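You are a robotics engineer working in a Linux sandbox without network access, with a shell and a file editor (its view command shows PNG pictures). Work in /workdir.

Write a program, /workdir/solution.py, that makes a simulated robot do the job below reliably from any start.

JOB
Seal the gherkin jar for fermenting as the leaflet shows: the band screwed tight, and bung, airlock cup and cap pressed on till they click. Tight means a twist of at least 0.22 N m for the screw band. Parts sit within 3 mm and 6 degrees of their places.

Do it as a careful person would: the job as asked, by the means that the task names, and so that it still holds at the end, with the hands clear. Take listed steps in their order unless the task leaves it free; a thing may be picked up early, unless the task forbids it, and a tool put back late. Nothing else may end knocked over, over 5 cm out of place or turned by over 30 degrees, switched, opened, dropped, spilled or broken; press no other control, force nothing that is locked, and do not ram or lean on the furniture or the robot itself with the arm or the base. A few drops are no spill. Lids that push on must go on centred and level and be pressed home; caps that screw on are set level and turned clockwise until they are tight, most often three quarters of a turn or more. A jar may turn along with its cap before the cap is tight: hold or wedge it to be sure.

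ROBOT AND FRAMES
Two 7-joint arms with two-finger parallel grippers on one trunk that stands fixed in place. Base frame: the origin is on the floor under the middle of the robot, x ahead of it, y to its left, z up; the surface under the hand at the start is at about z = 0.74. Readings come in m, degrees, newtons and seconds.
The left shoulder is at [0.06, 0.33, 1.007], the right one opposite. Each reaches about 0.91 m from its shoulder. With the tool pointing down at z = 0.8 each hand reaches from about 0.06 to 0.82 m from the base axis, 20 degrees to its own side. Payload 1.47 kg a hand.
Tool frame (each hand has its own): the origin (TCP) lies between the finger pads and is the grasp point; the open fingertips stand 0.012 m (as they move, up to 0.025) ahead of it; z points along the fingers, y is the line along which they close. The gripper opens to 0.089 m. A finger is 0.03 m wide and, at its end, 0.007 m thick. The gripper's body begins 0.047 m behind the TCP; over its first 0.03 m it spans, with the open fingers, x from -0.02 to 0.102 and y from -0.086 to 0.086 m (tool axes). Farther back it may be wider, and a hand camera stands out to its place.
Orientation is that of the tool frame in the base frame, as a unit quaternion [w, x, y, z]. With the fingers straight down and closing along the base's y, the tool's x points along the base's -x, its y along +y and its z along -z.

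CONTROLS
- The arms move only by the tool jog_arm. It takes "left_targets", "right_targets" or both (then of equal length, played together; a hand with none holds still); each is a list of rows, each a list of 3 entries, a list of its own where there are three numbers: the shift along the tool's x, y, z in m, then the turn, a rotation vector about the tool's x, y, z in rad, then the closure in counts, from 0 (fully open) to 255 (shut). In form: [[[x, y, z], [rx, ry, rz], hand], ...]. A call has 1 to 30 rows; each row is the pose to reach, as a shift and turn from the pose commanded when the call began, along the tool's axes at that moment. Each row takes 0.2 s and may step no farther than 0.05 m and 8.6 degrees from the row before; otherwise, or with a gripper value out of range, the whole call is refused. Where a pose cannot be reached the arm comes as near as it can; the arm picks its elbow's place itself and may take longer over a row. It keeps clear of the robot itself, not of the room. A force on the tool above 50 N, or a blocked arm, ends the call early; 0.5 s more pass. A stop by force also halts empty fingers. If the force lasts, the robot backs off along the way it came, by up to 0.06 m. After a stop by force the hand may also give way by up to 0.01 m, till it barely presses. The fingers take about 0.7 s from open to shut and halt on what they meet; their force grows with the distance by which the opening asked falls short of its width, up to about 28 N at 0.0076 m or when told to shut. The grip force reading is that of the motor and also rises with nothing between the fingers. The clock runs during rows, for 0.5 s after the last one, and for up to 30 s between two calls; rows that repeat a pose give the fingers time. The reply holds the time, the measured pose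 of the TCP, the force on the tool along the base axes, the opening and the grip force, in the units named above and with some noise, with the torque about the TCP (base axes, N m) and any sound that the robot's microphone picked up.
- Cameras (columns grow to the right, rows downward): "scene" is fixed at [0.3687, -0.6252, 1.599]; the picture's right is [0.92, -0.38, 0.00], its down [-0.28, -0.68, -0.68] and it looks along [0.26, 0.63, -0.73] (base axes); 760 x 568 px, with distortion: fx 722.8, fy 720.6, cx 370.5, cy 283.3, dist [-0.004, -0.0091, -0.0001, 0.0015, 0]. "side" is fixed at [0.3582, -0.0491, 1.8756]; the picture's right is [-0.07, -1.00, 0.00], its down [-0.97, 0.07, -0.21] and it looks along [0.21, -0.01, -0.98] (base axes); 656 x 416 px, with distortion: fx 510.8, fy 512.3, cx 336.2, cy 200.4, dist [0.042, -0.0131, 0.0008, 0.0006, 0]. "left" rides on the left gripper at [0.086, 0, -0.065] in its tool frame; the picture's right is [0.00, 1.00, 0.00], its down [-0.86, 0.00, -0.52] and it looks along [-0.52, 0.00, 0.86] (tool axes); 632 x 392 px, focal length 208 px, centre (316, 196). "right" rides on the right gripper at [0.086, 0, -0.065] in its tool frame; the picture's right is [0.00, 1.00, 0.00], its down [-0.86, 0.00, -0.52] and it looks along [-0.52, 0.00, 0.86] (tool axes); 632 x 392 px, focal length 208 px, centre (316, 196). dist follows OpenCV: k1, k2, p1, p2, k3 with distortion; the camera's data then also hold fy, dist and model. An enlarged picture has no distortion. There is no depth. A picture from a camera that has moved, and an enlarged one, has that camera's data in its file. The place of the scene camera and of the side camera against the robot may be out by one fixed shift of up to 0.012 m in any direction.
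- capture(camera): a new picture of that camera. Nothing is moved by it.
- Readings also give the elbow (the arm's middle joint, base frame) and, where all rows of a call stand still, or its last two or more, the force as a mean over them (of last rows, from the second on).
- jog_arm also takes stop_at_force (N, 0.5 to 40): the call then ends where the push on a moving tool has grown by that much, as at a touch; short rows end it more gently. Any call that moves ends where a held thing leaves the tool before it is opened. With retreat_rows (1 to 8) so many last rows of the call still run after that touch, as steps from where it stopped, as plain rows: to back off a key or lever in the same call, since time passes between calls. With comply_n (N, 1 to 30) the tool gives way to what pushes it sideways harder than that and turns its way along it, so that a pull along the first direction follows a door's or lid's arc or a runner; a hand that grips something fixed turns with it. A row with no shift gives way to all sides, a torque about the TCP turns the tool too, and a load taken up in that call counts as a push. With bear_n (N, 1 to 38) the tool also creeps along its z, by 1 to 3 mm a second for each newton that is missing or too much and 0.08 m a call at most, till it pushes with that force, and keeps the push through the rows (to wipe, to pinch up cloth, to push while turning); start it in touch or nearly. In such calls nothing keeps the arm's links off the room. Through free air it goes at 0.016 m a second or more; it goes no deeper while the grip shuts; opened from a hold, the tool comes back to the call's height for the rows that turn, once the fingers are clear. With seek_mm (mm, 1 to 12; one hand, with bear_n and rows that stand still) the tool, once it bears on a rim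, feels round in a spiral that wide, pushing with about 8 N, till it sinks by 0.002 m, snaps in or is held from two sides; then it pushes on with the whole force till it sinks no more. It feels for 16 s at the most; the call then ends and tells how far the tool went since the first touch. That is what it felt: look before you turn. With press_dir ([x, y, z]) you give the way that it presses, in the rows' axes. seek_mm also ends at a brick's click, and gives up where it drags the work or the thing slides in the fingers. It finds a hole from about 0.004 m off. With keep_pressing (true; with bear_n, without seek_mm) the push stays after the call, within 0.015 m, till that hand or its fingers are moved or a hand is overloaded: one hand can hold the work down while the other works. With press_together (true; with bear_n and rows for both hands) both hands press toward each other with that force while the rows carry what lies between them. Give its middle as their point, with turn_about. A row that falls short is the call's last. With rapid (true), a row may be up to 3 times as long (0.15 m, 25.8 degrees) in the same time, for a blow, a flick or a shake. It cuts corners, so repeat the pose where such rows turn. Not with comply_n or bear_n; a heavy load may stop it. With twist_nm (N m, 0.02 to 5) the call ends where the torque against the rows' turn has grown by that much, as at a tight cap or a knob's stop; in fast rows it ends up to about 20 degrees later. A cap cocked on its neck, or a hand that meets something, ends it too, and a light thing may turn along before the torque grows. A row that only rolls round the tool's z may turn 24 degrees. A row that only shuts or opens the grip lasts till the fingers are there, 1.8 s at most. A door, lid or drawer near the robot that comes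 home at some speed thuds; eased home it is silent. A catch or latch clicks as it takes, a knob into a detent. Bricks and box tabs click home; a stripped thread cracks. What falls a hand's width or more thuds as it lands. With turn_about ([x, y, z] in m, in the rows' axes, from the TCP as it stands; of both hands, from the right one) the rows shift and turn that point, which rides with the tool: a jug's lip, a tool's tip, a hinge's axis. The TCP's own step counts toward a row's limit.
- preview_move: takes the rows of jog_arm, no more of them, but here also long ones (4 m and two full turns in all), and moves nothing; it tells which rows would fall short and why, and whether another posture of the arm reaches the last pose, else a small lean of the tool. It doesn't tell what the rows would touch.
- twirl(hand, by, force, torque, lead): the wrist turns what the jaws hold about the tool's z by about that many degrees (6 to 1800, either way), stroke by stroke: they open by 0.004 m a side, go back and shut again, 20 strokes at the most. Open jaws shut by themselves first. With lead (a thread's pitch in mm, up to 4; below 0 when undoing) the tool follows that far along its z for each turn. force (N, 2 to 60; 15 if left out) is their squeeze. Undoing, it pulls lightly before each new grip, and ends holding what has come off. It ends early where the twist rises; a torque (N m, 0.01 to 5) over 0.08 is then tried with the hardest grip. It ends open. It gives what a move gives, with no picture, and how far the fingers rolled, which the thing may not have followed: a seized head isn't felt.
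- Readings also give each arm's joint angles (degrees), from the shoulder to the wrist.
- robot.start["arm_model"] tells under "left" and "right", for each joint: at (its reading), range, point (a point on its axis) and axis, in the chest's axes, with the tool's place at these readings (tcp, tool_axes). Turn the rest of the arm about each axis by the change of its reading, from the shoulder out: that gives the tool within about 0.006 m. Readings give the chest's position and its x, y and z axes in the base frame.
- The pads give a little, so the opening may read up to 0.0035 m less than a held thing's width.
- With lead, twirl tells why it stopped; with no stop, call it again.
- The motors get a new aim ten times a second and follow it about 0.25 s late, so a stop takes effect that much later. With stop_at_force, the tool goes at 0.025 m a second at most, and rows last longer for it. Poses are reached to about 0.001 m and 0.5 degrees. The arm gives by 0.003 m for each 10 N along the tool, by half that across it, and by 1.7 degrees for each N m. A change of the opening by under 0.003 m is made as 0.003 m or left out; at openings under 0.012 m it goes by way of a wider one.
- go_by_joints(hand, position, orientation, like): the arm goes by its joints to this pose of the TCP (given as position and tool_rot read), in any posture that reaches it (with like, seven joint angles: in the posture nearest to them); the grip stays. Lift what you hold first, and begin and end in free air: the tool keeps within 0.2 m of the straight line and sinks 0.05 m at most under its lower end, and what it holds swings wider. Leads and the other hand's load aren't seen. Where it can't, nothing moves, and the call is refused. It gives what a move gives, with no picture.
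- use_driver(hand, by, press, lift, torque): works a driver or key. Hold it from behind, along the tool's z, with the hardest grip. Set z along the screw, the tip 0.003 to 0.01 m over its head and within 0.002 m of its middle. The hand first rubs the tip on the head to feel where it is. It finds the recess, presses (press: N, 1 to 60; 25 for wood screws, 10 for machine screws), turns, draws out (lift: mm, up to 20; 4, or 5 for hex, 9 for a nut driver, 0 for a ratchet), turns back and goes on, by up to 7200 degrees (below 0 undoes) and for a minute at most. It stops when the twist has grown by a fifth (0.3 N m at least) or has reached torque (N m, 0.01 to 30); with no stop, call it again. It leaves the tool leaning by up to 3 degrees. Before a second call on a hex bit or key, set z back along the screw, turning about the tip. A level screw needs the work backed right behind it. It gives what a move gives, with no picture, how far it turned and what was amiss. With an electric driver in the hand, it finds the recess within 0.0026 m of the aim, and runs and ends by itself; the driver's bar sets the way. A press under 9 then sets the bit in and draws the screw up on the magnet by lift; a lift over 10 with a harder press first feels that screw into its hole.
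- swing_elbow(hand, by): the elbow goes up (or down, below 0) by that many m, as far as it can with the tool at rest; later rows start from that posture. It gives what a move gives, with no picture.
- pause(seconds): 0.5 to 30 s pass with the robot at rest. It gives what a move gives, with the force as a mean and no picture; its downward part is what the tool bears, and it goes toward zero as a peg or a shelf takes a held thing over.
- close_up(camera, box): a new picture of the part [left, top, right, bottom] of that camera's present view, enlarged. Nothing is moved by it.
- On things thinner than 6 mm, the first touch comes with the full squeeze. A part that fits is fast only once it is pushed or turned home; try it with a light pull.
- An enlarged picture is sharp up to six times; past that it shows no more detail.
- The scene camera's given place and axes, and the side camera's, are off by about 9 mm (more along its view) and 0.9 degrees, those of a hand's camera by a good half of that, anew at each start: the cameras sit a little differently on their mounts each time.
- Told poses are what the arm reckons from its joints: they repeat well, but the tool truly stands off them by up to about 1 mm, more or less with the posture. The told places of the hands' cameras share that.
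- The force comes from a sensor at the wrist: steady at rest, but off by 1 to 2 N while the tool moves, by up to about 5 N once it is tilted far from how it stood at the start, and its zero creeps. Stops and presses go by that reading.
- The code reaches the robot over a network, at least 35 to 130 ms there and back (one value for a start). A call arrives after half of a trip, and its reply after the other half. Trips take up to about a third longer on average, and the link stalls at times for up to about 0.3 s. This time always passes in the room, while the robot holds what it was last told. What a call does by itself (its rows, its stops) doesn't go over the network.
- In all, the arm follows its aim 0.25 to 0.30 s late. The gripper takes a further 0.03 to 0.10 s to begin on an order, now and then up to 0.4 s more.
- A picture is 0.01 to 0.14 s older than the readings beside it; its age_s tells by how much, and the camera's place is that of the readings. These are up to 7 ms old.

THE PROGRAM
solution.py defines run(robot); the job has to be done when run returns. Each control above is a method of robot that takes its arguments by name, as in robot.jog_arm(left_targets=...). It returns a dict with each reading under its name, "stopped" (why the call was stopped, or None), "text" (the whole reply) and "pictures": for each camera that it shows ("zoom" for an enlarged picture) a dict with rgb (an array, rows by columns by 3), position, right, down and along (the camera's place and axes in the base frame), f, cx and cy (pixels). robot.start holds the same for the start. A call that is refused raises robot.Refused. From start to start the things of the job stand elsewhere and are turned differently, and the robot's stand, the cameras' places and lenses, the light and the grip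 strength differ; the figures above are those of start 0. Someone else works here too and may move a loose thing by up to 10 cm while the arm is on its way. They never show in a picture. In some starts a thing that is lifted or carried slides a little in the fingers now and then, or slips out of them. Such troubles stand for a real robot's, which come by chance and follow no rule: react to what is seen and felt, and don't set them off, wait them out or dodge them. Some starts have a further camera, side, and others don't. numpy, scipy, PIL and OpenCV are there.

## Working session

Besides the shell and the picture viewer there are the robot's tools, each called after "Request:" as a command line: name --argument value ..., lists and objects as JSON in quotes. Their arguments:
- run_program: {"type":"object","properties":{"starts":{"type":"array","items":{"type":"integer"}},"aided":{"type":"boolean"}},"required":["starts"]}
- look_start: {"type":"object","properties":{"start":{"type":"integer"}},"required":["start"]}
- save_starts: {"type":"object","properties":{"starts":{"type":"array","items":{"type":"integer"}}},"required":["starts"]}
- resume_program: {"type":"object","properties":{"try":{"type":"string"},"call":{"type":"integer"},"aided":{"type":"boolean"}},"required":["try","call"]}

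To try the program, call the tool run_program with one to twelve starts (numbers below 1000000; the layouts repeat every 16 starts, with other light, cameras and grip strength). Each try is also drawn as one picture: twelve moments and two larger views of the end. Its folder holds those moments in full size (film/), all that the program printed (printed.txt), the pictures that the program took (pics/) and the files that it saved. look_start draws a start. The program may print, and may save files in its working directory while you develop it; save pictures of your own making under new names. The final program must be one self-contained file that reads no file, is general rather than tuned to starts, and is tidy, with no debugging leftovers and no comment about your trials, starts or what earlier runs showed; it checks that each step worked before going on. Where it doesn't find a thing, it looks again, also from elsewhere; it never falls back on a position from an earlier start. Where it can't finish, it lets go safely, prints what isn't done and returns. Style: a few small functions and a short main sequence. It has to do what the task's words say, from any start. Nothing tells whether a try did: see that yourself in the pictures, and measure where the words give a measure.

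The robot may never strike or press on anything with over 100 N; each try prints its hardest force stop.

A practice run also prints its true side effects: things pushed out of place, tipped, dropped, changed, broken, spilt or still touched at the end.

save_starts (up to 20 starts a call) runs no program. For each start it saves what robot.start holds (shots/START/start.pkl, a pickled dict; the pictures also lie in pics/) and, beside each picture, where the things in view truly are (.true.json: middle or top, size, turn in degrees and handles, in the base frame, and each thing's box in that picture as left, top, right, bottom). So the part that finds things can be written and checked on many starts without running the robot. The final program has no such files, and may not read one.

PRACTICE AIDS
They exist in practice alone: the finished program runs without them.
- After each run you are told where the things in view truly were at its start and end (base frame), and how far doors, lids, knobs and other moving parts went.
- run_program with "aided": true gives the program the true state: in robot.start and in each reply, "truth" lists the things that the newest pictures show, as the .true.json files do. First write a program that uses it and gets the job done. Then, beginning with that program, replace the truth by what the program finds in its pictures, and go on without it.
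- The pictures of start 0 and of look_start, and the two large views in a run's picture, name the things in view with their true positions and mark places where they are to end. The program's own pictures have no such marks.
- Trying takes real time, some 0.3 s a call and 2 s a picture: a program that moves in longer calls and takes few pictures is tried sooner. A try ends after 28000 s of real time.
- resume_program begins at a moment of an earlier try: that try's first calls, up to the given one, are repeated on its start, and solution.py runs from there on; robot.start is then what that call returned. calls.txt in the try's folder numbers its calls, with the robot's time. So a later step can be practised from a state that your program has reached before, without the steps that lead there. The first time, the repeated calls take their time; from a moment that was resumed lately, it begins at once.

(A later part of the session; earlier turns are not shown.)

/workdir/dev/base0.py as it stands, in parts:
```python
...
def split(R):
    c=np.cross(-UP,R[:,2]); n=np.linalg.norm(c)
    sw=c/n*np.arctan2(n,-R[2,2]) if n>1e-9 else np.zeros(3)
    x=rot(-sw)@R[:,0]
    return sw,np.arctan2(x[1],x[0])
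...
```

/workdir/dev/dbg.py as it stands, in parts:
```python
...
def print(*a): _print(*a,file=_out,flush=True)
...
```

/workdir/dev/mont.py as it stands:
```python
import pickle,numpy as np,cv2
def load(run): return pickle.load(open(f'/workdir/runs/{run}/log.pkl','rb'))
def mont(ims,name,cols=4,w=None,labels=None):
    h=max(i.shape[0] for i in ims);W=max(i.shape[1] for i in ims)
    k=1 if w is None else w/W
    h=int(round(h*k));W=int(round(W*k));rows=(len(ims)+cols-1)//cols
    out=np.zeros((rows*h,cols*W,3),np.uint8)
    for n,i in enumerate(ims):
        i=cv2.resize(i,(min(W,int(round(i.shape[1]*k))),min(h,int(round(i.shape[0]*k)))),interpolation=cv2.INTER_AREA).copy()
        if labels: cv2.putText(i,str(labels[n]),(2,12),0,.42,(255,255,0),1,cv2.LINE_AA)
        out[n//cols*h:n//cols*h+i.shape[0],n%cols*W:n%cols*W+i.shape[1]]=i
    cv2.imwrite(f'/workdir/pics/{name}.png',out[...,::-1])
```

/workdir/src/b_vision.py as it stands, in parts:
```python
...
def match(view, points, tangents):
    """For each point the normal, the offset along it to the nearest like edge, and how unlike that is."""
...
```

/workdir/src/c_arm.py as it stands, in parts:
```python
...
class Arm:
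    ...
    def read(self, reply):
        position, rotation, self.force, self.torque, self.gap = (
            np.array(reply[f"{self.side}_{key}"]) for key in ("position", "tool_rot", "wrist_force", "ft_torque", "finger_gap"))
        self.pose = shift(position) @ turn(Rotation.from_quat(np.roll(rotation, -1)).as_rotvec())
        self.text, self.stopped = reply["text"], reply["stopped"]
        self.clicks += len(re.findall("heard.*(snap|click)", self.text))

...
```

```bash
cd /workdir; cat dev/dbg.py; cat dev/b2.py; cat dev/tr.sh dev/sec.sh dev/sub.py; cat dev/x0.py; ls dev
```

```text
# ---- development only
import pickle,time,traceback
np.set_printoptions(precision=4,suppress=True,linewidth=170)
_out=open('out.txt','w');_print=print
def print(*a): _print(*a,file=_out,flush=True)
LOG=[];TAG=['']
NAMES={'gherkin jar':'jar','pickle weight':'weight','rubber jar seal':'seal','holed jar lid':'lid','screw band':'band','rubber bung':'bung','airlock cup':'cup','airlock bell':'bell','airlock cap':'cap'}
_pic=Arm.picture;_read=Arm.read
def _picture(s,box=None):
    v=_pic(s,box);v.n=len(LOG);LOG.append(dict(tag=TAG[0],side=s.side,pic=dict(rgb=v.rgb.astype(np.uint8),f=v.f,cx=v.centre[0]+.5,cy=v.centre[1]+.5),hand=v.hand,mount=s.mount,gap=v.gap,load=v.load));return v
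def _rd(s,r): _read(s,r);s.reply=r
Arm.picture=_picture;Arm.read=_rd
def say(s,tag=''):
    print(f"{s.reply['t']:.0f}",tag,s.side[0],(origin(s.pose)*1e3).round(1),'F',s.force.round(1),'T',s.torque.round(3),'gap',s.gap,s.reply[s.side+'_gripper_force'],[l.split('; the commanded')[0].replace('the force on the tool changed by as much as was asked','touch') for l in s.text.split('\n') if not l.startswith(('left_','right_','chest','t:')) and 'joints allow' not in l])
def truth(robot):
    T={}
    for c in ('side','scene'):
        try: t=robot.capture(camera=c).get('truth') or []
        except robot.Refused: continue
        T.update({NAMES[x['name']]:x for x in t if x['name'] in NAMES})
    return T
def tsay(robot,*names):
    T=truth(robot);print('   TRUE',[(n,T[n]['centre'],T[n]['yaw'],T[n]['tilt']) for n in names if n in T])
_fp=fit_part
def fit_part(names,views,poses,shifts,**k):
    name=names[0]
    import inspect as I
    t=time.process_time();f=_fp(names,views,poses,shifts,**k);who=I.stack()[1].function;who=I.stack()[2].function if who=='fit_near' else {'inspect':'rough'}.get(who,who)
    FITS.append(dict(name=names,who=who,views=[v.n for v in views],own=bool(np.allclose(views[0].hand,np.eye(4))),poses=poses,shifts=shifts,k=k,pose=f.pose,share=f.share))
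    for v in views*(who!='right_way_round'): LOG[v.n]['tag']=f'{who[:7]} {name} {f.share:.2f}';LOG[v.n]['fit']=(names,v.hand@inverse(v.hand)@f.pose if not FITS[-1]['own'] else LOG[v.n]['hand']@f.pose)
    if who in('rough','right_way_round'): return f
    p0=poses[len(poses)//2];print(f'  #{views[0].n}',who,name,(middle(name,f.pose)*1e3).round(1),'d',((middle(name,f.pose)-middle(name,p0))*1e3).round(1),f'tilt {angle(axis(f.pose),Z)/DEG:.1f} da {angle(axis(f.pose),axis(p0))/DEG:.1f} sh {f.share:.2f} {time.process_time()-t:.1f}s');return f
FITS=[]
_pm=plan_move;_pp=plan_passing
def pd(p): return p and f"{p.arm.side} pitch {180-angle(axis(p.hold),Z)/DEG:.0f} w {p.width*1e3:.0f} hold {(origin(p.hold)*1e3).round(1)} to {origin(p.put@p.hold).round(2)} lean/twist {[(round(norm(l)/DEG),round(w/DEG)) for l,w,_ in map(p.arm.lean_and_twist,(p.take,p.put))]}"
def plan_move(scene,name,goals,*a,**k):
    t=time.process_time();p=_pm(scene,name,goals,*a,**k);print('PLAN',name,a,pd(p),f'{time.process_time()-t:.1f}s');return p
def plan_passing(scene,name):
    t=time.process_time();p=_pp(scene,name);print('PASS',name,p and '\n     '.join(map(pd,p)),f'{time.process_time()-t:.1f}s');return p
def state(S): return dict(board=S.board,leaflet=S.leaflet,poses=dict(S.poses),stack=list(S.stack),mounts=[a.mount for a in S.arms],t=max(a.reply['t'] for a in S.arms))
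STATES=[]
def restore(robot,run,i=-1):
    S=Scene(robot);d=pickle.load(open(f'/workdir/runs/{run}/fits.pkl','rb'))[1][i];S.board,S.leaflet,S.poses,S.stack=d['board'],d['leaflet'],d['poses'],d['stack']
    for a,m in zip(S.arms,d['mounts']): a.mount=m
    return S
_grip=Arm.grip
def _g(s,gap):
    _grip(s,gap)
    if s.gap>gap+.002 and gap!=.05: say(s,'grip')
Arm.grip=_g
def cnt(gap): return int(round((89.8-gap)/.355))
_run=run
def run(robot):
    try: _run(robot)
    except Exception: print(traceback.format_exc()[-700:]);_print(traceback.format_exc()[-150:])
    finally: pickle.dump(LOG,open('log.pkl','wb'));pickle.dump((FITS,STATES),open('fits.pkl','wb'))
_jog=Arm.jog
def _j(s,poses,**o):
    _jog(s,poses,**o)
    if s.stopped or 'heard' in s.text or o.get('bear_n',0)>1:
        import inspect as I
        say(s,I.stack()[1].function+'<'+I.stack()[2].function+f' left {(s.pose[2,3]-poses[-1][2,3])*1e3:.1f}')
Arm.jog=_j
_ti=tighten
def tighten(arm):
    g=arm.grip;arm.grip=lambda gap:(gap and say(arm,'tight'),_grip(arm,gap));r=_ti(arm);del arm.grip;return r
_fo=fit_on
def fit_on(S,n):
    STATES.append(state(S));print('==',n,'state',len(STATES)-1,'t',STATES[-1]['t'])
    try: _fo(S,n)
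    finally:
        if S.arms[0].robot.start.get('truth') is not None: tsay(S.arms[0].robot,n,'jar')
_rw=right_way_round
def right_way_round(n,V,f):
    g=_rw(n,V,f)
    if g is not f: print('  flipped',n,round(f.score),round(g.score),f'{g.share:.2f}')
    return g

_rd2=Arm.read
def _rd3(s,r):
    _rd2(s,r);j=np.array(r[s.side+'_joint angles']);e=r[s.side+'_elbow'];odd=(abs(j[4])>100,abs(j[0])>140 or abs(j[2])>150,e[2]<1.03)
    if odd!=getattr(s,'odd',(False,)*3): print(f"  POSTURE {r['t']:.0f}",s.side[0],j.round().astype(int),e[2],origin(s.pose).round(2))
    s.odd=odd
    if 'leant' in s.text: print('LEANT',r['t'],re.findall('.*leant.*',s.text))
Arm.read=_rd3
from lib import *
from multiprocessing import Pool
def d(p): return f"{p.arm.side[0]}{180-angle(axis(p.hold),Z)/DEG:.0f}w{p.width*1e3:.0f}:"+'>'.join('%.0f/%.0f'%(norm(p.arm.lean_and_twist(h)[0])/DEG,p.arm.lean_and_twist(h)[1]/DEG) for h in(p.take,p.put))
def mj(S,h=None):
    j=S.poses['jar']
    for spot,lift in jar_spots(S,h)[:24:4]:
        if jar_is_handy(S) and norm(spot-origin(j))<.015: S.centre_on(origin(j));return 'stay'
        p=plan_move(S,'jar',[shift(spot)],(80,90) if 'cup' in S.stack else (0,60))
        if p: S.centre_on(spot);return f'jar {d(p)} {norm(spot-origin(j))*100:.0f}cm {lift}'
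    return 'jarFAIL'
def sim(S,n):
    s=n+' '
    for _ in range(4):
        tip=90*round(tilt(S.poses[n])/90)
        if p:=plan_fitting(S,n): return s+d(p)
        if tip and n!='cup' and (p:=plan_passing(S,n)): return s+'PASS '+' '.join(map(d,p))
        if p:=(n!='cup' and plan_staging(S,n,0)) or (tip and plan_staging(S,n,tip)): s+=d(p)+' + ';S.poses[n]=p.put@p.hold
        else:
            s+=mj(S,n)+' + '
            if s.endswith(('stay + ','FAIL + ')): break
    return s+'FAIL'
def job(r):
    S=scene_of(r,0);t=time.time()
    if len(S.poses)<9: return ''
    o=[mj(S)]
    for n in PARTS:
        s=sim(S,n);S.stack.append(n)
        if '+' in s or 'PASS' in s or n=='cup': o.append(s)
    return f"{r[-2:]} {time.time()-t:.0f}s "+'; '.join(o)
if __name__=='__main__':
  for s in Pool(2).imap(job,sys.argv[1:] or [f'027_{s}' for s in range(48,61) if s!=57]+['025_41','025_42','016_13','016_14']): print(s)
#!/bin/bash
for r in /workdir/runs/$1*; do echo "-- ${r##*/}"; grep -E '^([a-z]+:|Stopped|The jar|Trace|.*Error)' $r/out.txt | cut -c1-150 | uniq -c; done
#!/bin/bash
# sec.sh 027_50 bell [n]
awk -v p="$2" '/^== /{on=($2==p)} on' /workdir/runs/${1/_/_start}/out.txt | sed -E 's/stopped in row [0-9]+ \((left|right) hand\): //; s/the (left|right) tool went since the first touch/went/; s/ T \[[^]]*\]//; s/ +/ /g; s/ [0-9.]+s$//' | cut -c1-170 | head -${3:-30}
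def sub(f,a,b):
    import glob
    f=glob.glob('/workdir/src/'+f+'*')[0] if '/' not in f else f
    s=open(f).read();assert s.count(a)==1,(f,a,s.count(a));open(f,'w').write(s.replace(a,b))
def cut(f,a,b,new):
    import glob
    f=glob.glob('/workdir/src/'+f+'*')[0] if '/' not in f else f
    s=open(f).read();i=s.index(a);j=s.index(b,i+1) if b else len(s);open(f,'w').write(s[:i]+new+s[j:])
def leave(S,P,extra=.008):
    A=P.arm;A.grip(KINDS[P.name].width*MM+extra);say(A,'opened');S.stack.append(P.name);A.move(backed(A.pose,.03),step=.01);A.move(aloft(S,A,P.put));A.park();STATES.append(state(S));tsay(A.robot,*S.stack[-2:],'jar')
def bring(S,n):
    find(S,n);P=plan_move(S,n,S.seat(n),KINDS[n].lean,KINDS[n].drop*MM)
    try: take(S,P)
    except Trouble as e:
        print(e);P.arm.move(aloft(S,P.arm,P.take));return bring(S,n)
    say(P.arm,'taken');g=bring_over(S,P);say(P.arm,'hover');print('  goal',(origin(g)*1e3).round(1));return P,P.arm,g

def watch(S,B,z):
    J=origin(S.poses['jar']);Rr=turn(-B.sign*65*DEG*Z)@DOWN@turn(90*DEG*Y);B.move(shift(np.array([*J[:2],z])-axis(Rr)*.14-Z*.07)@Rr)
    return lambda r=.045: B.look(np.array([*J[:2],z]),r)
def press(A,force,n=2,**k):
    A.jog([A.pose]*n,bear_n=force,press_dir=(-Z@A.pose[:3,:3]).tolist(),**k)
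def hz(A,g): print('   above goal',((origin(A.pose)-origin(g))*1e3).round(1))
aims.py
b1.py
b2.py
b3.py
base0.py
boards.pkl
cal.pkl
cal.py
cal2.pkl
cal2.py
dbg.py
e1.py
e2.py
e3.py
e4.py
e5.py
e6.py
e7.py
e8.py
f1.pkl
f1.py
f2.pkl
f2.py
f3.py
g1.py
g2.py
g3.py
g4.py
g5.py
holds.py
last.py
lib.py
map.py
mont.py
pick.py
prof.py
sec.sh
show.py
sub.py
sv.py
tr.sh
x0.py
x1.py
x2.py
x3.py
x4.py
x5.py
x6.py
```

```bash
cd /workdir; cat dev/lib.py; cat dev/x6.py; dev/tr.sh 034; cat runs/034_start85/out.txt | cut -c1-200 | head -150
```

```text
import sys,glob,pickle,time;sys.path.insert(0,'/workdir/dev')
from mont import *
for f in sorted(glob.glob('/workdir/src/*.py')): exec(compile(open(f).read(),f,'exec'))
np.set_printoptions(precision=4,suppress=True,linewidth=170)
def overlay(view,model,pose):
    im=np.clip(view.rgb,0,255).astype(np.uint8);P,T=model(view,pose)
    if len(P):
      n,o,u=match(view,P,T)
      for q,oo,uu in zip(view.project(P),o,u): cv2.circle(im,tuple(int(v) for v in np.rint(q*16)),14,(0,255,0) if abs(oo)<1.3 and uu<2.2 else (255,0,255),-1,cv2.LINE_AA,4)
    return im
def camT(p):
    T=np.eye(4);u,_,v=np.linalg.svd(np.stack([p['right'],p['down'],p['along']],1));T[:3,:3]=u@v;T[:3,3]=p['position'];return T
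def oldview(l,mount):
    H=np.eye(4);H[:3,:3]=camT(l['pic'])[:3,:3]@CAMERA_MOUNT[:3,:3].T;H[:3,3]=l['p'];return View(l['pic'],H,mount,l['gap'])
NAMES={'gherkin jar':'jar','pickle weight':'weight','rubber jar seal':'seal','holed jar lid':'lid','screw band':'band','rubber bung':'bung','airlock cup':'cup','airlock bell':'bell','airlock cap':'cap'}
def lv(l):
    v=View(l['hand'],l['mount'],l['gap'],l.get('load',()));p=l['pic'];v.rgb,v.f,v.centre=p['rgb'].astype(np.float32),p['f'],np.r_[p['cx'],p['cy']]-.5;return v
import json
def true_layout(s):
    T={}
    for c in ('scene','side','left','right'): T.update({NAMES.get(t['name'],t['name'].split()[-1]):t for t in json.load(open(f'/workdir/shots/{s%16}/pics/000_{c}.true.json'))['things']})
    return T
class FakeRobot:
    Refused=KeyError
    def pause(s,**k): return {**{f'{a}_{b}':v for a,y in (('left',.43),('right',-.43)) for b,v in dict(position=[.35,y,1.08],tool_rot=[0,1,0,0],wrist_force=[0,0,0],ft_torque=[0,0,0],finger_gap=.089).items()},'text':'','stopped':None}
    def preview_move(s,**k): return {'text':'every row is in reach'}
def scene_of(run,i=-1):
    r=sorted(glob.glob('/workdir/runs/'+run.replace('_','_start')))[-1];d=pickle.load(open(r+'/fits.pkl','rb'))[1][i]
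    S=Scene(FakeRobot());S.board,S.leaflet,S.poses,S.stack=d['board'],d['leaflet'],d['poses'],d['stack'];S.use=lambda a:None;return S

_kt=keep_trying
def keep_trying(S,n):
    _kt(S,n)
    for m in PARTS[PARTS.index(n):][:2]:
        f=inspect(S,m,middle(m,S.seat(m)),BEARINGS[0]);print('SEAT',m,m==n,round(f.share,2),((middle(m,f.pose)-middle(m,S.seat(m)))*1e3).round(1),round(tilt(f.pose)))
-- 034_start72
      1 weight: the left arm was stopped in row 9 (left hand): the held thing left the tool; the commanded pose is now the measured one
      1 weight: the left arm was stopped in row 13 (left hand): the held thing left the tool; the commanded pose is now the measured one
      1 weight: the left arm fell short
      1 weight: go_by_joints was refused (it found no way there; nothing moved)
      1 weight: the weight isn't in the fingers
      1 cup: the left arm fell short
      1 cup: the cup isn't where it should be
      1 The jar is sealed.
-- 034_start80
      1 band: the left arm was stopped in row 11 (left hand): the held thing left the tool; the commanded pose is now the measured one
      1 The jar is sealed.
-- 034_start81
      1 band: the band isn't where it should be
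      1 The jar is sealed.
-- 034_start82
      1 The jar is sealed.
-- 034_start85
      1 The jar is sealed.
-- 034_start86
      1 weight: the left arm was stopped in row 17 (left hand): the held thing left the tool; the commanded pose is now the measured one
      2 weight: no hand can take the weight as it lies
      1 weight: the left arm was stopped in row 9 (left hand): the held thing left the tool; the commanded pose is now the measured one
      2 weight: the jar is nowhere to be seen
      2 weight: no hand can take the weight as it lies
      1 Stopped: the weight could not be fitted. Not fitted: weight, seal, lid, band, bung, cup, bell, cap.
-- 034_start87
      1 weight: the weight isn't in the fingers
      1 The jar is sealed.
-- 034_start88
      1 weight: the left arm fell short
      1 weight: go_by_joints was refused (it found no way there; nothing moved)
      2 weight: the fingers met something on their way to the weight
      1 The jar is sealed.
-- 034_start89
      8 bell: no hand can take the bell as it lies
      1 Stopped: the bell could not be fitted. Not fitted: bell, cap.
-- 034_start90
      1 cup: the cup has shifted too far in the fingers
      1 The jar is sealed.
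-- 034_start91
      1 seal: the seal isn't in the fingers
      1 lid: the lid isn't seated
      1 lid: the left arm was stopped in row 7 (left hand): the held thing left the tool; the commanded pose is now the measured one
      1 lid: the left arm was stopped in row 6 (left hand): the held thing left the tool; the commanded pose is now the measured one
      1 lid: the lid isn't in the fingers
      1 lid: the left arm was stopped in row 3 (left hand): the held thing left the tool; the commanded pose is now the measured one
      1 lid: the lid isn't in the fingers
      1 lid: the left arm was stopped in row 3 (left hand): the held thing left the tool; the commanded pose is now the measured one
      1 lid: the lid isn't in the fingers
      1 Stopped: the lid could not be fitted. Not fitted: lid, band, bung, cup, bell, cap.
-- 034_start92
      1 cup: the cup has shifted too far in the fingers
      7 cup: the cup is nowhere to be seen
      1 Stopped: the cup could not be fitted. Not fitted: cup, bell, cap.
  #14 inspect jar [633.  -79.4 831.8] d [ 0.   0.  -0.1] tilt 0.7 da 0.0 sh 0.71 0.3s
  #16 inspect cap [ 535.9 -408.3  747.8] d [-0.  0. -0.] tilt 1.0 da 0.3 sh 0.77 0.4s
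  #18 inspect bell [ 715.  -316.3  780.3] d [-0.  0.  0.] tilt 0.5 da 0.0 sh 0.79 0.3s
  #20 inspect bung [ 494.1 -252.8  765.4] d [-0. -0.  0.] tilt 0.8 da 0.0 sh 0.91 0.4s
  #22 inspect cup [ 613.  -188.3  772.7] d [-0.5 -1.2  3.5] tilt 90.5 da 0.2 sh 0.70 0.4s
  #24 inspect weight [501.9 -85.9 767.1] d [-0. -0.  0.] tilt 1.1 da 0.0 sh 0.72 0.4s
  #26 inspect seal [511.6  49.7 760.3] d [ 0. -0. -0.] tilt 0.8 da 0.0 sh 0.73 0.5s
  #28 inspect band [643.3 208.8 764.5] d [-0. -0.  0.] tilt 0.3 da 0.1 sh 0.91 0.4s
  #30 inspect lid [ 973.7 -574.4  784.5] d [-2.8  5.3 10. ] tilt 69.6 da 6.0 sh 0.31 0.4s
  flipped lid -30 8 0.42
  #32 inspect lid [675.6  53.1 764.6] d [-0. -0.  0.] tilt 0.5 da 0.0 sh 0.81 0.5s
== weight state 0 t 142.0
PLAN jar ((0, 60),) right pitch 0 w 57 hold [  0.   -0.  151.8] to [ 0.6  -0.07  0.75] lean/twist [(1, -4), (0, 4)] 0.2s
  #34 sight jar [633.8 -80.3 829.9] d [ 0.8 -0.8 -1.9] tilt 0.7 da 0.0 sh 0.64 0.2s
168 grip r [633.5 -80.1 906.5] F [ 0.7  1.  -0.2] T [-0.08 -0.11  0.03] gap 0.0521 28.1 []
  #36 sight jar [597.7 -69.2 829.3] d [-0.  -0.6  0.3] tilt 0.4 da 0.4 sh 0.73 0.3s
PLAN weight ((0, 10), 0.0) right pitch 0 w 14 hold [ 0.  -0.  42.3] to [ 0.6  -0.07  0.88] lean/twist [(1, 131), (0, 4)] 0.3s
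  #38 sight weight [499.7 -87.  765.9] d [-2.2 -1.1 -1.1] tilt 1.1 da 0.0 sh 0.94 0.2s
199 grip r [499.4 -87.1 796.8] F [-0.1 -0.2 -0.2] T [ 0.03 -0.01  0.01] gap 0.0139 19.9 []
  #40 check_hold weight [-0.3 -0.1 31. ] d [-0.3 -0.1  0.2] tilt 179.0 da 1.0 sh 0.96 0.1s
  #41 sight jar [597.6 -69.4 829.8] d [0.4 0.  0.8] tilt 0.0 da 0.0 sh 0.71 0.2s
  #43 check_hold weight [-0.3 -0.1 31. ] d [-0.  0.  0.] tilt 178.8 da 0.2 sh 0.94 0.1s
220 touch<lower_in left 2.6 r [598.  -68.8 921.1] F [ 0.3 -0.1  0.2] T [0.03 0.02 0.01] gap 0.0139 19.5 ['stopped in row 29 (right hand): touch']
  #44 sight weight [597.7 -69.2 889.7] d [0.1 0.2 0.2] tilt 0.4 da 0.4 sh 0.95 0.5s
   TRUE [('weight', [0.597, -0.069, 0.889], -113.0, 0), ('jar', [0.597, -0.069, 0.829], 49.0, 0)]
  #46 inspect weight [597.8 -68.6 891.8] d [ 0.  0. -0.] tilt 0.8 da 0.0 sh 0.86 0.4s
SEAT weight True 0.86 [0.2 0.8 2.3] 1
  #48 inspect seal [597.1 -69.  894.3] d [-0.   0.9 -1.5] tilt 171.0 da 5.6 sh 0.58 0.7s
SEAT seal False 0.58 [-0.5  0.4 -7.7] 171
== seal state 1 t 238.2
PLAN seal ((0, 40), 0.0045000000000000005) right pitch 40 w 10 hold [-16.7  21.2  28.8] to [ 0.6  -0.07  0.9 ] lean/twist [(39, -2), (40, 2)] 0.8s
  #50 sight seal [509.6  51.5 759.3] d [-2.   1.8 -1. ] tilt 0.8 da 0.0 sh 0.93 0.2s
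259 grip r [491.7  64.9 788.3] F [0.6 0.5 0.5] T [ 0.02 -0.03  0.04] gap 0.0077 11.1 []
  #52 check_hold seal [-15.3  21.8  24.8] d [-1.8  0.6 -0.1] tilt 141.1 da 1.1 sh 0.99 0.1s
  #53 sight jar [597.5 -69.3 830.5] d [-0.1  0.1  1.5] tilt 0.0 da 0.0 sh 0.63 0.2s
  #55 check_hold seal [-15.1  21.7  24.6] d [ 0.1 -0.1 -0.3] tilt 141.3 da 0.2 sh 0.98 0.1s
276 touch<lower_in left 3.7 r [583.5 -52.  936.8] F [ 0.7  0.4 -0.2] T [ 0.03 -0.04  0.02] gap 0.0077 11.0 ['stopped in row 10 (right hand): touch']
308 touch<press_home left 10.9 r [597.7 -69.4 937.4] F [-0.5 -0.3  0.6] T [ 0.   -0.01  0.  ] gap 0.0365 0.1 ['stopped in row 8 (right hand): touch']
310 press<press_home left -6.7 r [597.4 -68.7 930.7] F [-6.7 -4.4 36.3] T [-0.3   0.37  0.04] gap 0.0391 8.3 []
313 press_home<fit_on left -2.4 r [596.1 -69.8 949.4] F [ 0.1  0.1 -0.1] T [-0.02  0.03  0.  ] gap 0.036 0.0 ['stopped in row 3 (right hand): the held thing left the tool']
  #56 sight seal [598.2 -68.8 902.7] d [ 0.8 -0.   0.7] tilt 0.9 da 0.9 sh 0.93 0.5s
   TRUE [('seal', [0.597, -0.069, 0.902], 66.0, 0), ('jar', [0.597, -0.069, 0.829], 49.0, 0)]
  #58 inspect seal [598.5 -68.4 903.2] d [0. 0. 0.] tilt 0.2 da 0.0 sh 0.91 0.4s
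SEAT seal True 0.91 [0.3 0.4 1.2] 0
  #60 inspect lid [598.2 -68.7 903.8] d [-0.3  0.1  0.6] tilt 175.4 da 1.6 sh 0.57 0.5s
SEAT lid False 0.57 [-0.   0.2 -7.2] 175
== lid state 2 t 329.4
PLAN lid ((0, 30), 0.0) left pitch 0 w 24 hold [ 0.  -0.  35.6] to [ 0.6  -0.07  0.9 ] lean/twist [(1, 4), (0, -3)] 0.2s
  #62 sight lid [673.9  54.1 764.1] d [-1.7  1.  -0.5] tilt 0.5 da 0.0 sh 0.96 0.2s
356 grip l [673.5  53.9 788.9] F [-0.4 -1.   0.3] T [ 0.14 -0.06  0.  ] gap 0.024 22.3 []
  #64 check_hold lid [-1.1  0.  25.5] d [-1.1  0.  -0. ] tilt 179.8 da 0.2 sh 0.89 0.2s
  #65 sight seal [598.3 -69.4 902.4] d [ 0.1 -0.6  0.4] tilt 0.0 da 0.0 sh 0.87 0.2s
  #67 check_hold lid [-1.   0.  25.5] d [ 0.1  0.  -0.1] tilt 180.0 da 0.1 sh 0.90 0.2s
373 touch<lower_in left 6.2 l [599.3 -70.3 940.7] F [-0.2 -0.2  0.1] T [ 0.04 -0.03  0.  ] gap 0.024 22.2 ['stopped in row 10 (left hand): touch']
375 press<lower_in left -1.7 l [598.2 -69.9 939. ] F [-3.4  2.5  9.9] T [ 0.1  -0.1   0.04] gap 0.024 22.4 []
  #68 sight lid [597.8 -69.5 910.4] d [ 0.1 -0.3 -0.6] tilt 0.7 da 0.7 sh 0.89 0.5s
   TRUE [('lid', [0.597, -0.069, 0.911], -131.0, 0), ('jar', [0.597, -0.069, 0.829], 49.0, 0)]
  #70 inspect lid [598.5 -68.7 912.3] d [ 0.1  0.1 -0.1] tilt 0.4 da 0.2 sh 0.87 0.5s
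SEAT lid True 0.87 [0.7 0.8 1.3] 0
  #72 inspect band [600.  -67.6 892.8] d [-0.7 -0.9  1.9] tilt 149.5 da 0.3 sh 0.42 0.6s
  flipped band 17 30 0.47
SEAT band False 0.47 [  1.8   1.8 -10.1] 28
== band state 3 t 403.6
PLAN band ((0, 30), 0.0) left pitch 0 w 60 hold [ 0.  -0.  22.2] to [ 0.6  -0.07  0.89] lean/twist [(0, -3), (0, -3)] 0.2s
  #74 sight band [641.3 208.9 763.2] d [-2.   0.1 -1.3] tilt 0.3 da 0.0 sh 0.91 0.2s
427 grip l [641.8 208.3 776.5] F [-0.3 -0.4 -0.1] T [ 0.07 -0.06  0.01] gap 0.0588 25.0 []
  #76 check_hold band [-1.5 -0.  13.5] d [-1.5 -0.   0.3] tilt 179.9 da 0.1 sh 0.89 0.1s
  #77 sight lid [597.8 -69.4 910.8] d [ 0.   0.1 -0.2] tilt 0.0 da 0.0 sh 0.91 0.2s
  #79 check_hold band [-1.5  0.  13.5] d [-0.  0.  0.] tilt 179.9 da 0.1 sh 0.87 0.1s
446 touch<lower_in left 10.2 l [599.4 -70.2 924.7] F [-0.3 -0.5 -0.7] T [ 0.08 -0.06  0.  ] gap 0.0588 25.0 ['stopped in row 24 (left hand): touch']
  POSTURE 475 l [ 164  -78 -122  134  -18  -83  -58] 1.0411 [ 0.52 -0.01  0.89]
  POSTURE 482 l [ 168  -87 -114  115  -17  -69  -65] 1.0021 [ 0.6  -0.07  0.89]
484 grip l [595.3 -67.4 880.6] F [-1.6  0.   0. ] T [ 0.06 -0.02  0.03] gap 0.0876 27.9 []
542 screw_band<fit_on left -1.1 r [597.5 -69.1 911.7] F [-0.1  0.8 -0.5] T [ 0.02 -0.02 -0.22] gap 0.0595 24.2 ['stopped in row 11 (right hand): the torque grew by the amount asked']
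550 tight r [597.5 -69.7 912.1] F [-0.2 -0.7 -0.2] T [ 0.   -0.02  0.45] gap 0.0595 27.9 []
  POSTURE 554 l [ 152  -76 -102  146   -5  -81  -72] 1.067 [0.5  0.   0.98]
  POSTURE 558 l [  88  -44  -63  107  142  -95 -151] 1.2361 [0.35 0.43 1.08]
  POSTURE 564 l [ -5 -34 -10 128  -5  85 -13] 1.2788 [0.35 0.43 1.08]
  #80 sight band [598.7 -69.4 903.5] d [ 0.6 -0.3  0.5] tilt 0.6 da 0.6 sh 0.84 0.5s
   TRUE [('band', [0.598, -0.069, 0.903], 35.0, 0), ('jar', [0.598, -0.069, 0.829], 48.0, 0)]
  #82 inspect band [598.6 -68.8 905. ] d [-0. -0.  0.] tilt 0.2 da 0.0 sh 0.90 0.4s
SEAT band True 0.9 [-0.2  0.6  2. ] 0
  #84 inspect bung [600.8 -69.8 918.7] d [-1.2 -2.   1.9] tilt 152.0 da 14.1 sh 0.61 0.3s
SEAT bung False 0.61 [ 2.  -0.4 -2.3] 152
== bung state 4 t 581.4
PLAN bung ((0, 30), 0.0) right pitch 0 w 23 hold [ 0.  -0.  37.1] to [ 0.6  -0.07  0.91] lean/twist [(1, 0), (0, 4)] 0.7s
  #86 sight bung [ 493.3 -253.3  764.8] d [-0.8 -0.5 -0.6] tilt 0.8 da 0.0 sh 0.97 0.2s
601 grip r [ 493.  -253.7  791.8] F [0.5 1.7 1.5] T [ 0.01 -0.01 -0.01] gap 0.0197 7.4 []
  #88 check_hold bung [-0.3 -0.  26.9] d [-0.3  0.  -0.3] tilt 180.0 da 0.0 sh 0.61 0.1s
  #89 sight lid [599.  -69.  911.3] d [0.2 0.4 0.3] tilt 0.0 da 0.0 sh 0.93 0.3s
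  #91 check_hold bung [-0.3 -0.  26.9] d [0. 0. 0.] tilt 180.0 da 0.0 sh 0.57 0.1s
618 touch<lower_in left 10.5 r [599.3 -68.6 956.4] F [ 0.9  0.6 -0.3] T [-0.02 -0.02  0.  ] gap 0.0228 17.1 ['stopped in row 10 (right hand): touch']
620 press<lower_in left -2.3 r [599.4 -68.9 954.1] F [-1.1 -0.4  9.6] T [-0.1   0.07  0.  ] gap 0.0228 16.4 []
633 touch<press_home left 10.1 r [599.  -69.3 961.3] F [0.4 0.5 0.2] T [-0.06 -0.02  0.  ] gap 0.0079 0.1 ['stopped in row 9 (right hand): touch']
636 press<press_home left -5.1 r [598.7 -69.5 956.2] F [-3.9 -1.5 19.8] T [-0.18  0.19 -0.03] gap 0.0079 0.1 ['heard: snap']
640 press<press_home left 0.0 r [598.7 -69.6 956.2] F [-7.8 -4.2 39.4] T [-0.29  0.43  0.  ] gap 0.0079 0.2 []
  #92 sight bung [599.4 -68.8 921.9] d [0.1 0.4 0.9] tilt 0.6 da 0.6 sh 0.94 0.5s
   TRUE [('bung', [0.598, -0.069, 0.921], 9.0, 0), ('jar', [0.598, -0.069, 0.829], 48.0, 0)]
  #94 inspect bung [599.  -68.7 922.7] d [-0.  0.  0.] tilt 0.3 da 0.3 sh 0.95 0.4s
SEAT bung True 0.95 [-0.5  0.1  1.7] 0
  #96 inspect cup [600.5 -70.1 915.7] d [ 4.4  1.5 -9.5] tilt 23.8 da 6.3 sh 0.25 0.4s
SEAT cup False 0.25 [  1.   -1.3 -40.3] 24
== cup state 5 t 660.0
PLAN cup ((0, 100), 0.0) left pitch 60 w 34 hold [-58.3  -0.   50.6] to [ 0.6  -0.07  0.92] lean/twist [(30, -112), (60, -4)] 0.3s
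  #98 sight cup [ 612.3 -192.3  769.6] d [-0.8 -4.  -3.1] tilt 88.5 da 2.0 sh 0.53 0.4s
687 grip l [ 580.8 -206.   785.2] F [-0.6 -1.2 -0.1] T [ 0.15 -0.14  0.06] gap 0.0336 27.6 []
  #100 check_hold cup [-22.9  -0.2  29.7] d [-0.1 -0.2 -0.4] tilt 119.7 da 0.3 sh 0.57 0.2s
  #101 sight bung [598.9 -69.1 923.4] d [-0.5 -0.3  2.4] tilt 0.0 da 0.0 sh 0.92 0.2s
  #103 check_hold cup [-22.7  -0.2  29.5] d [ 0.2 -0.1 -0.3] tilt 119.6 da 0.1 sh 0.67 0.2s
706 touch<lower_in left 15.5 l [ 588.5  -60.2 1003.8] F [-0.5 -1.2 -0.4] T [ 0.07 -0.07  0.16] gap 0.0336 27.4 ['stopped in row 11 (left hand): touch']
708 press<lower_in left -12.5 l [586.7 -59.4 991.3] F [-1.4  0.1  9.6] T [ 0.06 -0.13  0.14] gap 0.0336 27.2 []
732 touch<press_home left 6.3 r [ 599.4  -69.1 1023.7] F [-0.2  0.4 -0.2] T [-0.09 -0.02  0.  ] gap 0.0187 0.1 ['stopped in row 11 (right hand): touch']
735 press<press_home left -1.9 r [ 598.1  -70.  1021.8] F [-2.3 -2.2 38.4] T [-0.32  0.3   0.03] gap 0.0173 3.2 ['heard: snap']
737 press<press_home left 0.5 r [ 598.5  -69.5 1022.3] F [-0.3  0.8  0.2] T [-0.05 -0.02  0.  ] gap 0.0192 0.2 ['stopped in row 6 (right hand): the held thing left the tool']
  #104 sight cup [599.4 -69.  956.3] d [0.3 0.1 0.3] tilt 0.3 da 0.3 sh 0.81 0.5s
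   TRUE [('cup', [0.598, -0.069, 0.956], 129.0, 0), ('jar', [0.598, -0.069, 0.829], 48.0, 0)]
  #106 inspect cup [598.9 -68.7 957.6] d [-0.1  0.   0.1] tilt 0.7 da 0.1 sh 0.74 0.4s
SEAT cup True 0.74 [-0.5  0.3  1.6] 1
  #108 inspect bell [597.6 -66.6 954. ] d [-1.4 -0.8  0.4] tilt 170.9 da 6.0 sh 0.49 0.3s
  flipped bell 15 17 0.55
SEAT bell False 0.55 [ -1.2   1.3 -13.7] 10
== bell state 6 t 754.3
PLAN bell ((0, 20), 0.0222) right pitch 0 w 22 hold [ 0.  -0.  54.7] to [ 0.6  -0.07  0.95] lean/twist [(1, -21), (0, 4)] 3.4s
  #110 sight bell [ 714.3 -317.   777.5] d [-0.8 -0.8 -2.8] tilt 0.5 da 0.0 sh 0.97 0.2s
777 grip r [ 713.7 -316.6  809.3] F [ 0.1  0.1 -0.4] T [-0.01 -0.01  0.  ] gap 0.0221 25.2 []
  #112 check_hold bell [-0.8  0.1 32.1] d [-0.8  0.1  0.5] tilt 179.7 da 0.3 sh 0.97 0.1s
  #113 sight cup [599.6 -69.  956.3] d [ 0.3 -0.   0.3] tilt 0.3 da 0.3 sh 0.78 0.5s
  #115 check_hold bell [-0.6  0.1 31.8] d [ 0.3 -0.  -0.3] tilt 179.5 da 0.2 sh 0.98 0.2s
800 touch<lower_in left 1.3 r [ 599.3  -69.3 1022.3] F [-0.1  0.5  0.3] T [-0.09 -0.02  0.  ] gap 0.0221 24.5 ['stopped in row 30 (right hand): touch']
  #116 sight bell [598.9 -68.4 969.4] d [-0.5  0.6  0.4] tilt 0.4 da 0.4 sh 0.93 0.3s
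   TRUE [('bell', [0.598, -0.068, 0.969], -145.0, 0), ('jar', [0.598, -0.069, 0.829], 48.0, 0)]
  #118 inspect bell [598.9 -68.  970.8] d [-0.1  0.   0.1] tilt 0.4 da 0.1 sh 0.87 0.2s
SEAT bell True 0.87 [-0.6  1.   1.8] 0
  #120 inspect cap [598.7 -70.9 989. ] d [-1.  -2.   2.9] tilt 164.0 da 3.6 sh 0.48 0.4s
SEAT cap False 0.48 [-0.8 -1.9 -4. ] 164
== cap state 7 t 819.3
PLAN cap ((0, 30), 0.0) right pitch 0 w 40 hold [ 0.  -0.  25.1] to [ 0.6  -0.07  0.99] lean/twist [(1, -72), (0, 4)] 0.2s
  #122 sight cap [ 533.9 -408.8  747.2] d [-2.1 -0.4 -0.6] tilt 1.0 da 0.0 sh 0.93 0.2s
842 grip r [ 533.2 -407.4  765.9] F [ 0.   0.4 -0.5] T [-0.06 -0.01  0.  ] gap 0.0401 23.8 []
  #124 check_hold cap [ 1.1 -0.  18.4] d [ 1.1 -0.   0.2] tilt 179.7 da 0.3 sh 0.96 0.1s
  #125 sight cup [599.1 -69.  955.8] d [-0.3 -0.  -0.2] tilt 0.1 da 0.1 sh 0.65 0.5s
  #127 check_hold cap [ 1.  -0.  18.4] d [-0.1  0.   0.1] tilt 179.9 da 0.2 sh 0.97 0.2s
862 touch<lower_in left 4.0 r [ 598.3  -69.1 1013.4] F [-0.2  0.1 -0.2] T [-0.04 -0.03  0.  ] gap 0.0401 23.3 ['stopped in row 18 (right hand): touch']
873 touch<press_home left 6.3 r [ 599.2  -68.8 1026.6] F [0. 0. 0.] T [-0.03  0.    0.  ] gap 0.0144 0.4 ['stopped in row 12 (right hand): touch']
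877 press<press_home left -2.3 r [ 598.   -69.8 1024.3] F [-2.7 -2.  38. ] T [-0.2   0.3   0.04] gap 0.0137 0.0 ['heard: snap']
879 press_home<fit_on left -2.7 r [ 598.1  -69.4 1042.3] F [-0.3  0.5 -0.7] T [-0.06 -0.06  0.  ] gap 0.0156 0.1 ['stopped in row 3 (right hand): the held thing left the tool']
  #128 sight cap [599.3 -68.7 993.9] d [ 0.5 -0.   0.9] tilt 0.7 da 0.7 sh 0.99 0.5s
   TRUE [('cap', [0.598, -0.069, 0.993], 93.0, 0), ('jar', [0.598, -0.069, 0.829], 48.0, 0)]
  #130 inspect cap [599.  -68.7 994.7] d [-0. -0.  0.] tilt 0.5 da 0.0 sh 0.93 0.4s
SEAT cap True 0.93 [-0.4 -0.1  1.7] 0
```

View /workdir/start0/pics/000_scene.png

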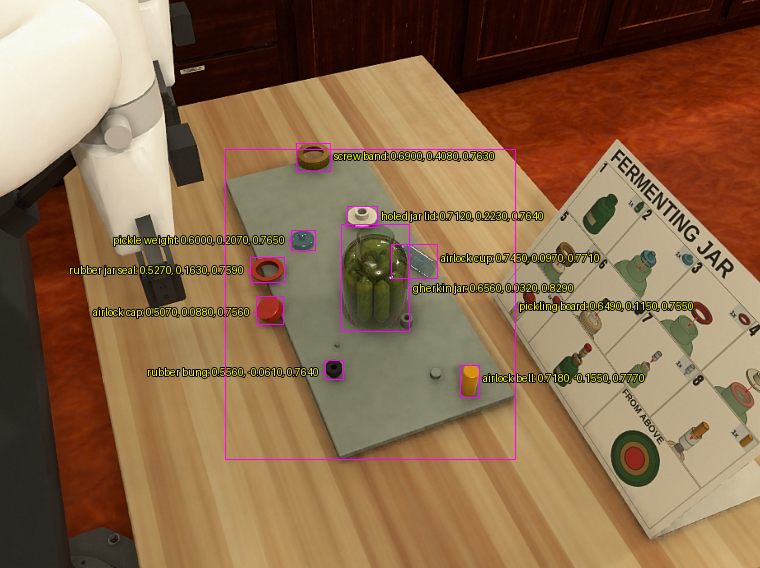

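```bash
cd /workdir; cat > dev/st1.py <<'E'
import re,glob,numpy as np,collections
R=collections.defaultdict(list)
for f in sorted(glob.glob('/workdir/runs/029*/out.txt')+glob.glob('/workdir/runs/034*/out.txt')):
    L=open(f).read().split('\n');part=None;plan=None
    for i,l in enumerate(L):
        if l.startswith('== '): part=l.split()[1]
        if l.startswith('PLAN') and 'None' not in l: plan=l
        m=re.match(r'\s+#\d+ sight (\w+) \[(.*?)\] d \[(.*?)\]',l)
        if m and 'check_hold' in L[i+1] and plan:
            p=np.array(m[2].split(),float);d=np.array(m[3].split(),float);side='left' if ' left ' in plan else 'right'
            near='left' if p[1]>0 else 'right'
            R[part,side==near].append(round(float(np.hypot(*d[:2])),1))
for k in sorted(R): print(k,sorted(R[k]))
E
python dev/st1.py; dev/sec.sh 034_72 cup 40; dev/sec.sh 034_88 weight 40
```

```text
('band', False) [0.1, 0.1, 0.2, 0.3, 0.5, 0.6, 0.8, 3.2]
('band', True) [0.0, 0.1, 0.1, 0.1, 0.2, 0.2, 0.2, 0.4, 0.4, 0.4, 0.7, 0.7, 1.1]
('bell', False) [0.2, 0.4, 0.8, 1.1, 1.2, 1.4, 1.9]
('bell', True) [0.1, 0.1, 0.1, 0.1, 0.3, 0.3, 0.3, 0.3, 0.3, 0.6, 0.6, 0.7, 0.7, 0.9, 1.9]
('bung', True) [0.1, 0.1, 0.2, 0.2, 0.3, 0.3, 0.3, 0.3, 0.3, 0.4, 0.4, 0.4, 0.4, 0.4, 0.4, 0.5, 0.6, 0.7, 0.8, 0.9, 1.1]
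('cap', False) [0.1, 0.4, 0.8, 1.1]
('cap', True) [0.1, 0.1, 0.1, 0.2, 0.3, 0.3, 0.3, 0.4, 0.6, 0.7, 0.9, 0.9, 1.2, 1.2, 1.3]
('cup', False) [0.6, 1.0, 1.0, 1.2, 1.3, 1.4, 1.8]
('cup', True) [0.2, 0.2, 0.3, 0.4, 0.5, 0.6, 0.6, 0.8, 0.8, 1.0, 1.3, 1.5, 1.8, 2.9]
('lid', False) [0.3, 0.6, 0.6, 0.6, 0.8, 0.9, 1.0, 1.6, 2.1]
('lid', True) [0.1, 0.1, 0.1, 0.1, 0.2, 0.2, 0.2, 0.2, 0.2, 0.3, 0.3, 0.4, 0.5]
('seal', True) [0.1, 0.2, 0.2, 0.2, 0.3, 0.3, 0.4, 0.5, 0.5, 0.5, 0.5, 0.5, 0.6, 0.7, 0.7, 0.8, 0.8, 0.9, 0.9, 0.9, 0.9, 1.0]
('weight', False) [0.8]
('weight', True) [0.0, 0.1, 0.2, 0.2, 0.2, 0.3, 0.3, 0.3, 0.3, 0.4, 0.4, 0.4, 0.4, 0.4, 0.4, 0.6, 0.6, 0.7, 0.7, 0.8, 0.8, 0.9, 3.7]
== cup state 9 t 987.6
PLAN cup ((0, 100), 0.0) left pitch 100 w 34 hold [-53.3 -0. 8.8] to [0.59 0.13 0.92] lean/twist [(22, 15), (100, 1)]
 POSTURE 997 l [-151 -73 129 40 70 74 -10] 1.0611 [0.79 0.1 0.83]
 POSTURE 999 l [-133 -53 127 85 69 65 -29] 1.159 [0.7 0.15 0.83]
 POSTURE 1001 l [-152 -73 131 38 69 75 -9] 1.0579 [0.79 0.1 0.83]
 #149 sight cup [775.2 80.6 771.2] d [ 1.7 3.4 -2.3] tilt 90.7 da 0.4 sh 0.70
1011 grip l [786.4 85.3 788.7] F [-1. 0.6 2.5] gap 0.0332 27.4 []
 #151 check_hold cup [-14.9 0.1 17.3] d [-2. 0.1 1.4] tilt 81.0 da 1.0 sh 0.71
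 POSTURE 1018 l [ -69 -56 88 142 176 51 -118] 1.1699 [0.6 0.13 1.01]
 TRUE [('cup', [0.611, 0.126, 0.995], 168.0, 12), ('jar', [0.587, 0.13, 0.829], -144.0, 0)]
cup: the left arm fell short
 POSTURE 1023 l [-65 -41 31 127 20 89 -41] 1.2579 [0.35 0.43 1.08]
 #152 check_hold cup [-15.2 0. 17.6] d [-0.3 -0.1 0.2] tilt 80.9 da 0.1 sh 0.75
1043 touch<set_down left 2.1 l [461.9 20.3 774.7] F [-0.5 0.4 0.4] gap 0.0332 27.4 ['touch']
 #153 find jar [585.1 131.3 829. ] d [-2.3 1.4 -0. ] tilt 1.3 da 1.3 sh 0.77
 #155 find cup [450.3 20.7 758.1] d [0.7 0.4 3.1] tilt 90.0 da 0.2 sh 0.59
== cup state 10 t 1060.8
PLAN cup ((0, 100), 0.0) left pitch 60 w 34 hold [-58.3 -0. 50.6] to [0.59 0.13 0.92] lean/twist [(30, 36), (60, 1)]
 #157 sight cup [455.9 23.7 766.2] d [5.6 3. 8.1] tilt 85.4 da 5.4 sh 0.08
 TRUE [('cup', [0.466, -0.073, 0.757], 91.0, 90), ('jar', [0.587, 0.13, 0.829], -144.0, 0)]
cup: the cup isn't where it should be
 #159 find jar [584.7 131.2 829.7] d [-2. 0.4 0.7] tilt 1.4 da 1.4 sh 0.75
 #161 find cup [445.5 15.2 759.6] d [-4.8 -5.5 1.5] tilt 85.5 da 4.5 sh 0.10
 #169 inspect cup [464.5 -73. 756.4] d [-0. -0. 0.1] tilt 90.2 da 0.4 sh 0.61
== cup state 11 t 1127.0
PLAN cup ((0, 100), 0.0) left pitch 60 w 34 hold [-58.3 -0. 50.6] to [0.59 0.13 0.92] lean/twist [(30, 44), (60, 1)]
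 #171 sight cup [465.5 -73. 756.3] d [ 1. -0. -0.1] tilt 89.6 da 0.6 sh 0.64
1152 grip l [500.1 -72.2 771.1] F [-0.7 0.4 0.4] gap 0.0337 22.9 []
 #173 check_hold cup [-22.3 0.1 29.6] d [ 0.5 0.1 -0.5] tilt 119.9 da 0.1 sh 0.75
 #174 sight bung [587.2 130.6 921.5] d [0.8 0. 0.5] tilt 0.0 da 0.0 sh 0.93
 #176 check_hold cup [-22.4 0. 29.8] d [-0.2 -0. 0.2] tilt 119.9 da 0.0 sh 0.75
1173 touch<lower_in left 14.4 l [ 573.4 135.2 1002.7] F [ 0.4 -1.1 -0.9] gap 0.0337 22.7 ['touch']
1175 press<lower_in left -11.8 l [572.4 135.9 990.9] F [ 2. -1. 7.6] gap 0.0337 23.1 []
1191 touch<press_home left 5.4 l [ 587.2 130.4 1022.8] F [-0.5 0.4 0.8] gap 0.0187 0.1 ['touch']
1194 press<press_home left -1.9 l [ 587.1 131.4 1020.9] F [-4.7 2.9 39.5] gap 0.0161 3.2 ['heard: snap']
1196 press<press_home left 0.7 l [ 587.3 130.2 1021.6] F [-0.7 -0.2 1. ] gap 0.0187 0.0 ['the held thing left the tool']
 #177 sight cup [586.7 130. 954.2] d [-0.1 -0.6 -1.8] tilt 1.1 da 1.1 sh 0.60
 TRUE [('cup', [0.587, 0.13, 0.956], 32.0, 0), ('jar', [0.587, 0.131, 0.829], -144.0, 0)]
 #179 inspect cup [587. 129.9 955.5] d [-0. 0.1 -0.1] tilt 0.3 da 0.1 sh 0.69
SEAT cup True 0.69 [ 0.3 -0.1 -0.5] 0
== weight state 0 t 123.7
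PLAN jar ((0, 60),) left pitch 10 w 57 hold [-23.3 -0. 152.4] to [0.59 0.13 0.75] lean/twist [(10, 5), (10, 1)]
 #32 sight jar [760.5 273. 830. ] d [-0.5 -0.7 -0.4] tilt 0.4 da 0.0 sh 0.72
149 grip l [756.4 272.5 909.3] F [ 0.1 -0.8 1.7] gap 0.052 27.9 []
 #34 sight jar [587.8 129. 830. ] d [ 0.4 -0.8 1. ] tilt 0.3 da 0.3 sh 0.70
PLAN weight ((0, 10), 0.0) left pitch 0 w 14 hold [ 0. -0. 42.3] to [0.59 0.13 0.88] lean/twist [(48, 3), (0, 1)]
 #36 sight weight [520.1 398.2 761. ] d [-2.4 2.5 1. ] tilt 47.3 da 0.8 sh 0.98
190 grip l [497.2 398.3 781.6] F [ 0.7 -0.4 0.1] gap 0.0139 19.9 []
 #38 check_hold weight [-0.3 -0.1 31.2] d [-0.3 -0.1 0.3] tilt 179.6 da 0.4 sh 0.93
 POSTURE 197 l [ 175 -63 -101 52 114 -95 -150] 1.133 [0.58 0.16 0.97]
 TRUE [('weight', [0.581, 0.158, 0.939], -165.0, 5), ('jar', [0.586, 0.129, 0.829], -163.0, 0)]
weight: the left arm fell short
 POSTURE 202 l [ 88 -43 -63 107 142 -95 -152] 1.2361 [0.35 0.43 1.08]
 POSTURE 209 l [ 175 -81 -91 93 99 -89 -131] 1.052 [0.44 0.04 0.81]
 POSTURE 212 l [ 175 -79 -84 91 101 -94 -132] 1.0659 [0.44 0.04 0.86]
 POSTURE 215 l [ 87 -43 -62 108 142 -95 -150] 1.2371 [0.35 0.43 1.08]
 POSTURE 222 l [ 176 -86 -86 93 94 -93 -131] 1.033 [0.44 0.03 0.81]
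 POSTURE 224 l [ 175 -80 -84 92 100 -95 -131] 1.0649 [0.44 0.04 0.87]
 POSTURE 227 l [ 87 -43 -63 107 142 -94 -151] 1.2381 [0.35 0.43 1.08]
 POSTURE 235 l [ 176 -83 -89 93 97 -90 -130] 1.0442 [0.44 0.03 0.81]
 POSTURE 237 l [ 175 -70 -93 91 110 -86 -134] 1.1062 [0.44 0.04 0.87]
 POSTURE 241 l [ 88 -43 -63 107 142 -95 -151] 1.2391 [0.35 0.43 1.08]
 #39 find jar [586.6 130.4 830.5] d [-0.9 1.3 1.5] tilt 0.3 da 0.3 sh 0.65
 #41 find weight [526.9 393.9 749.1] d [ 6.8 -4.2 -11.9] tilt 51.5 da 4.2 sh 0.08
weight: go_by_joints was refused (it found no way there; nothing moved)
258 grip<_g left 0.0 l [ 349.9 429. 1080.4] F [ 0.4 -0.4 -0.1] gap 0.0175 0.1 ['heard: thud']
 #43 find jar [586.7 130.3 829.4] d [ 0.1 -0.1 -1.1] tilt 0.2 da 0.1 sh 0.68
 #45 inspect weight [576.8 129.5 913.1] d [-0.8 0.8 2.8] tilt 23.9 da 4.6 sh 0.46
 flipped weight 22 38 0.56
== weight state 1 t 265.5
PLAN weight ((0, 10), 0.0) None
PASS weight None
PLAN weight ((0, -70, 70),) None
 POSTURE 276 l [ -7 -34 -9 128 -5 85 -14] 1.2791 [0.35 0.43 1.08]
PLAN weight ((180, 110, 250),) right pitch 180 w 39 hold [ 0. 0. 11.3] to [ 0.46 -0.07 0.76] lean/twist [(17, 71), (0, -3)]
 #47 sight weight [585.8 128.4 898.1] d [ 6.3 -4.2 -7.3] tilt 157.3 da 10.4 sh 0.67
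295 touch<close_on left 3.2 r [577.9 121.8 922.3] F [-0.7 -0.8 -0.5] gap 0.0499 0.4 ['touch']
 TRUE [('weight', [0.35, 0.429, 0.751], -145.0, 0), ('jar', [0.586, 0.129, 0.829], -163.0, 0)]
weight: the fingers met something on their way to the weight
 #49 find jar [588.1 129. 830.6] d [ 1.6 -1.2 1.6] tilt 0.3 da 0.3 sh 0.67
```

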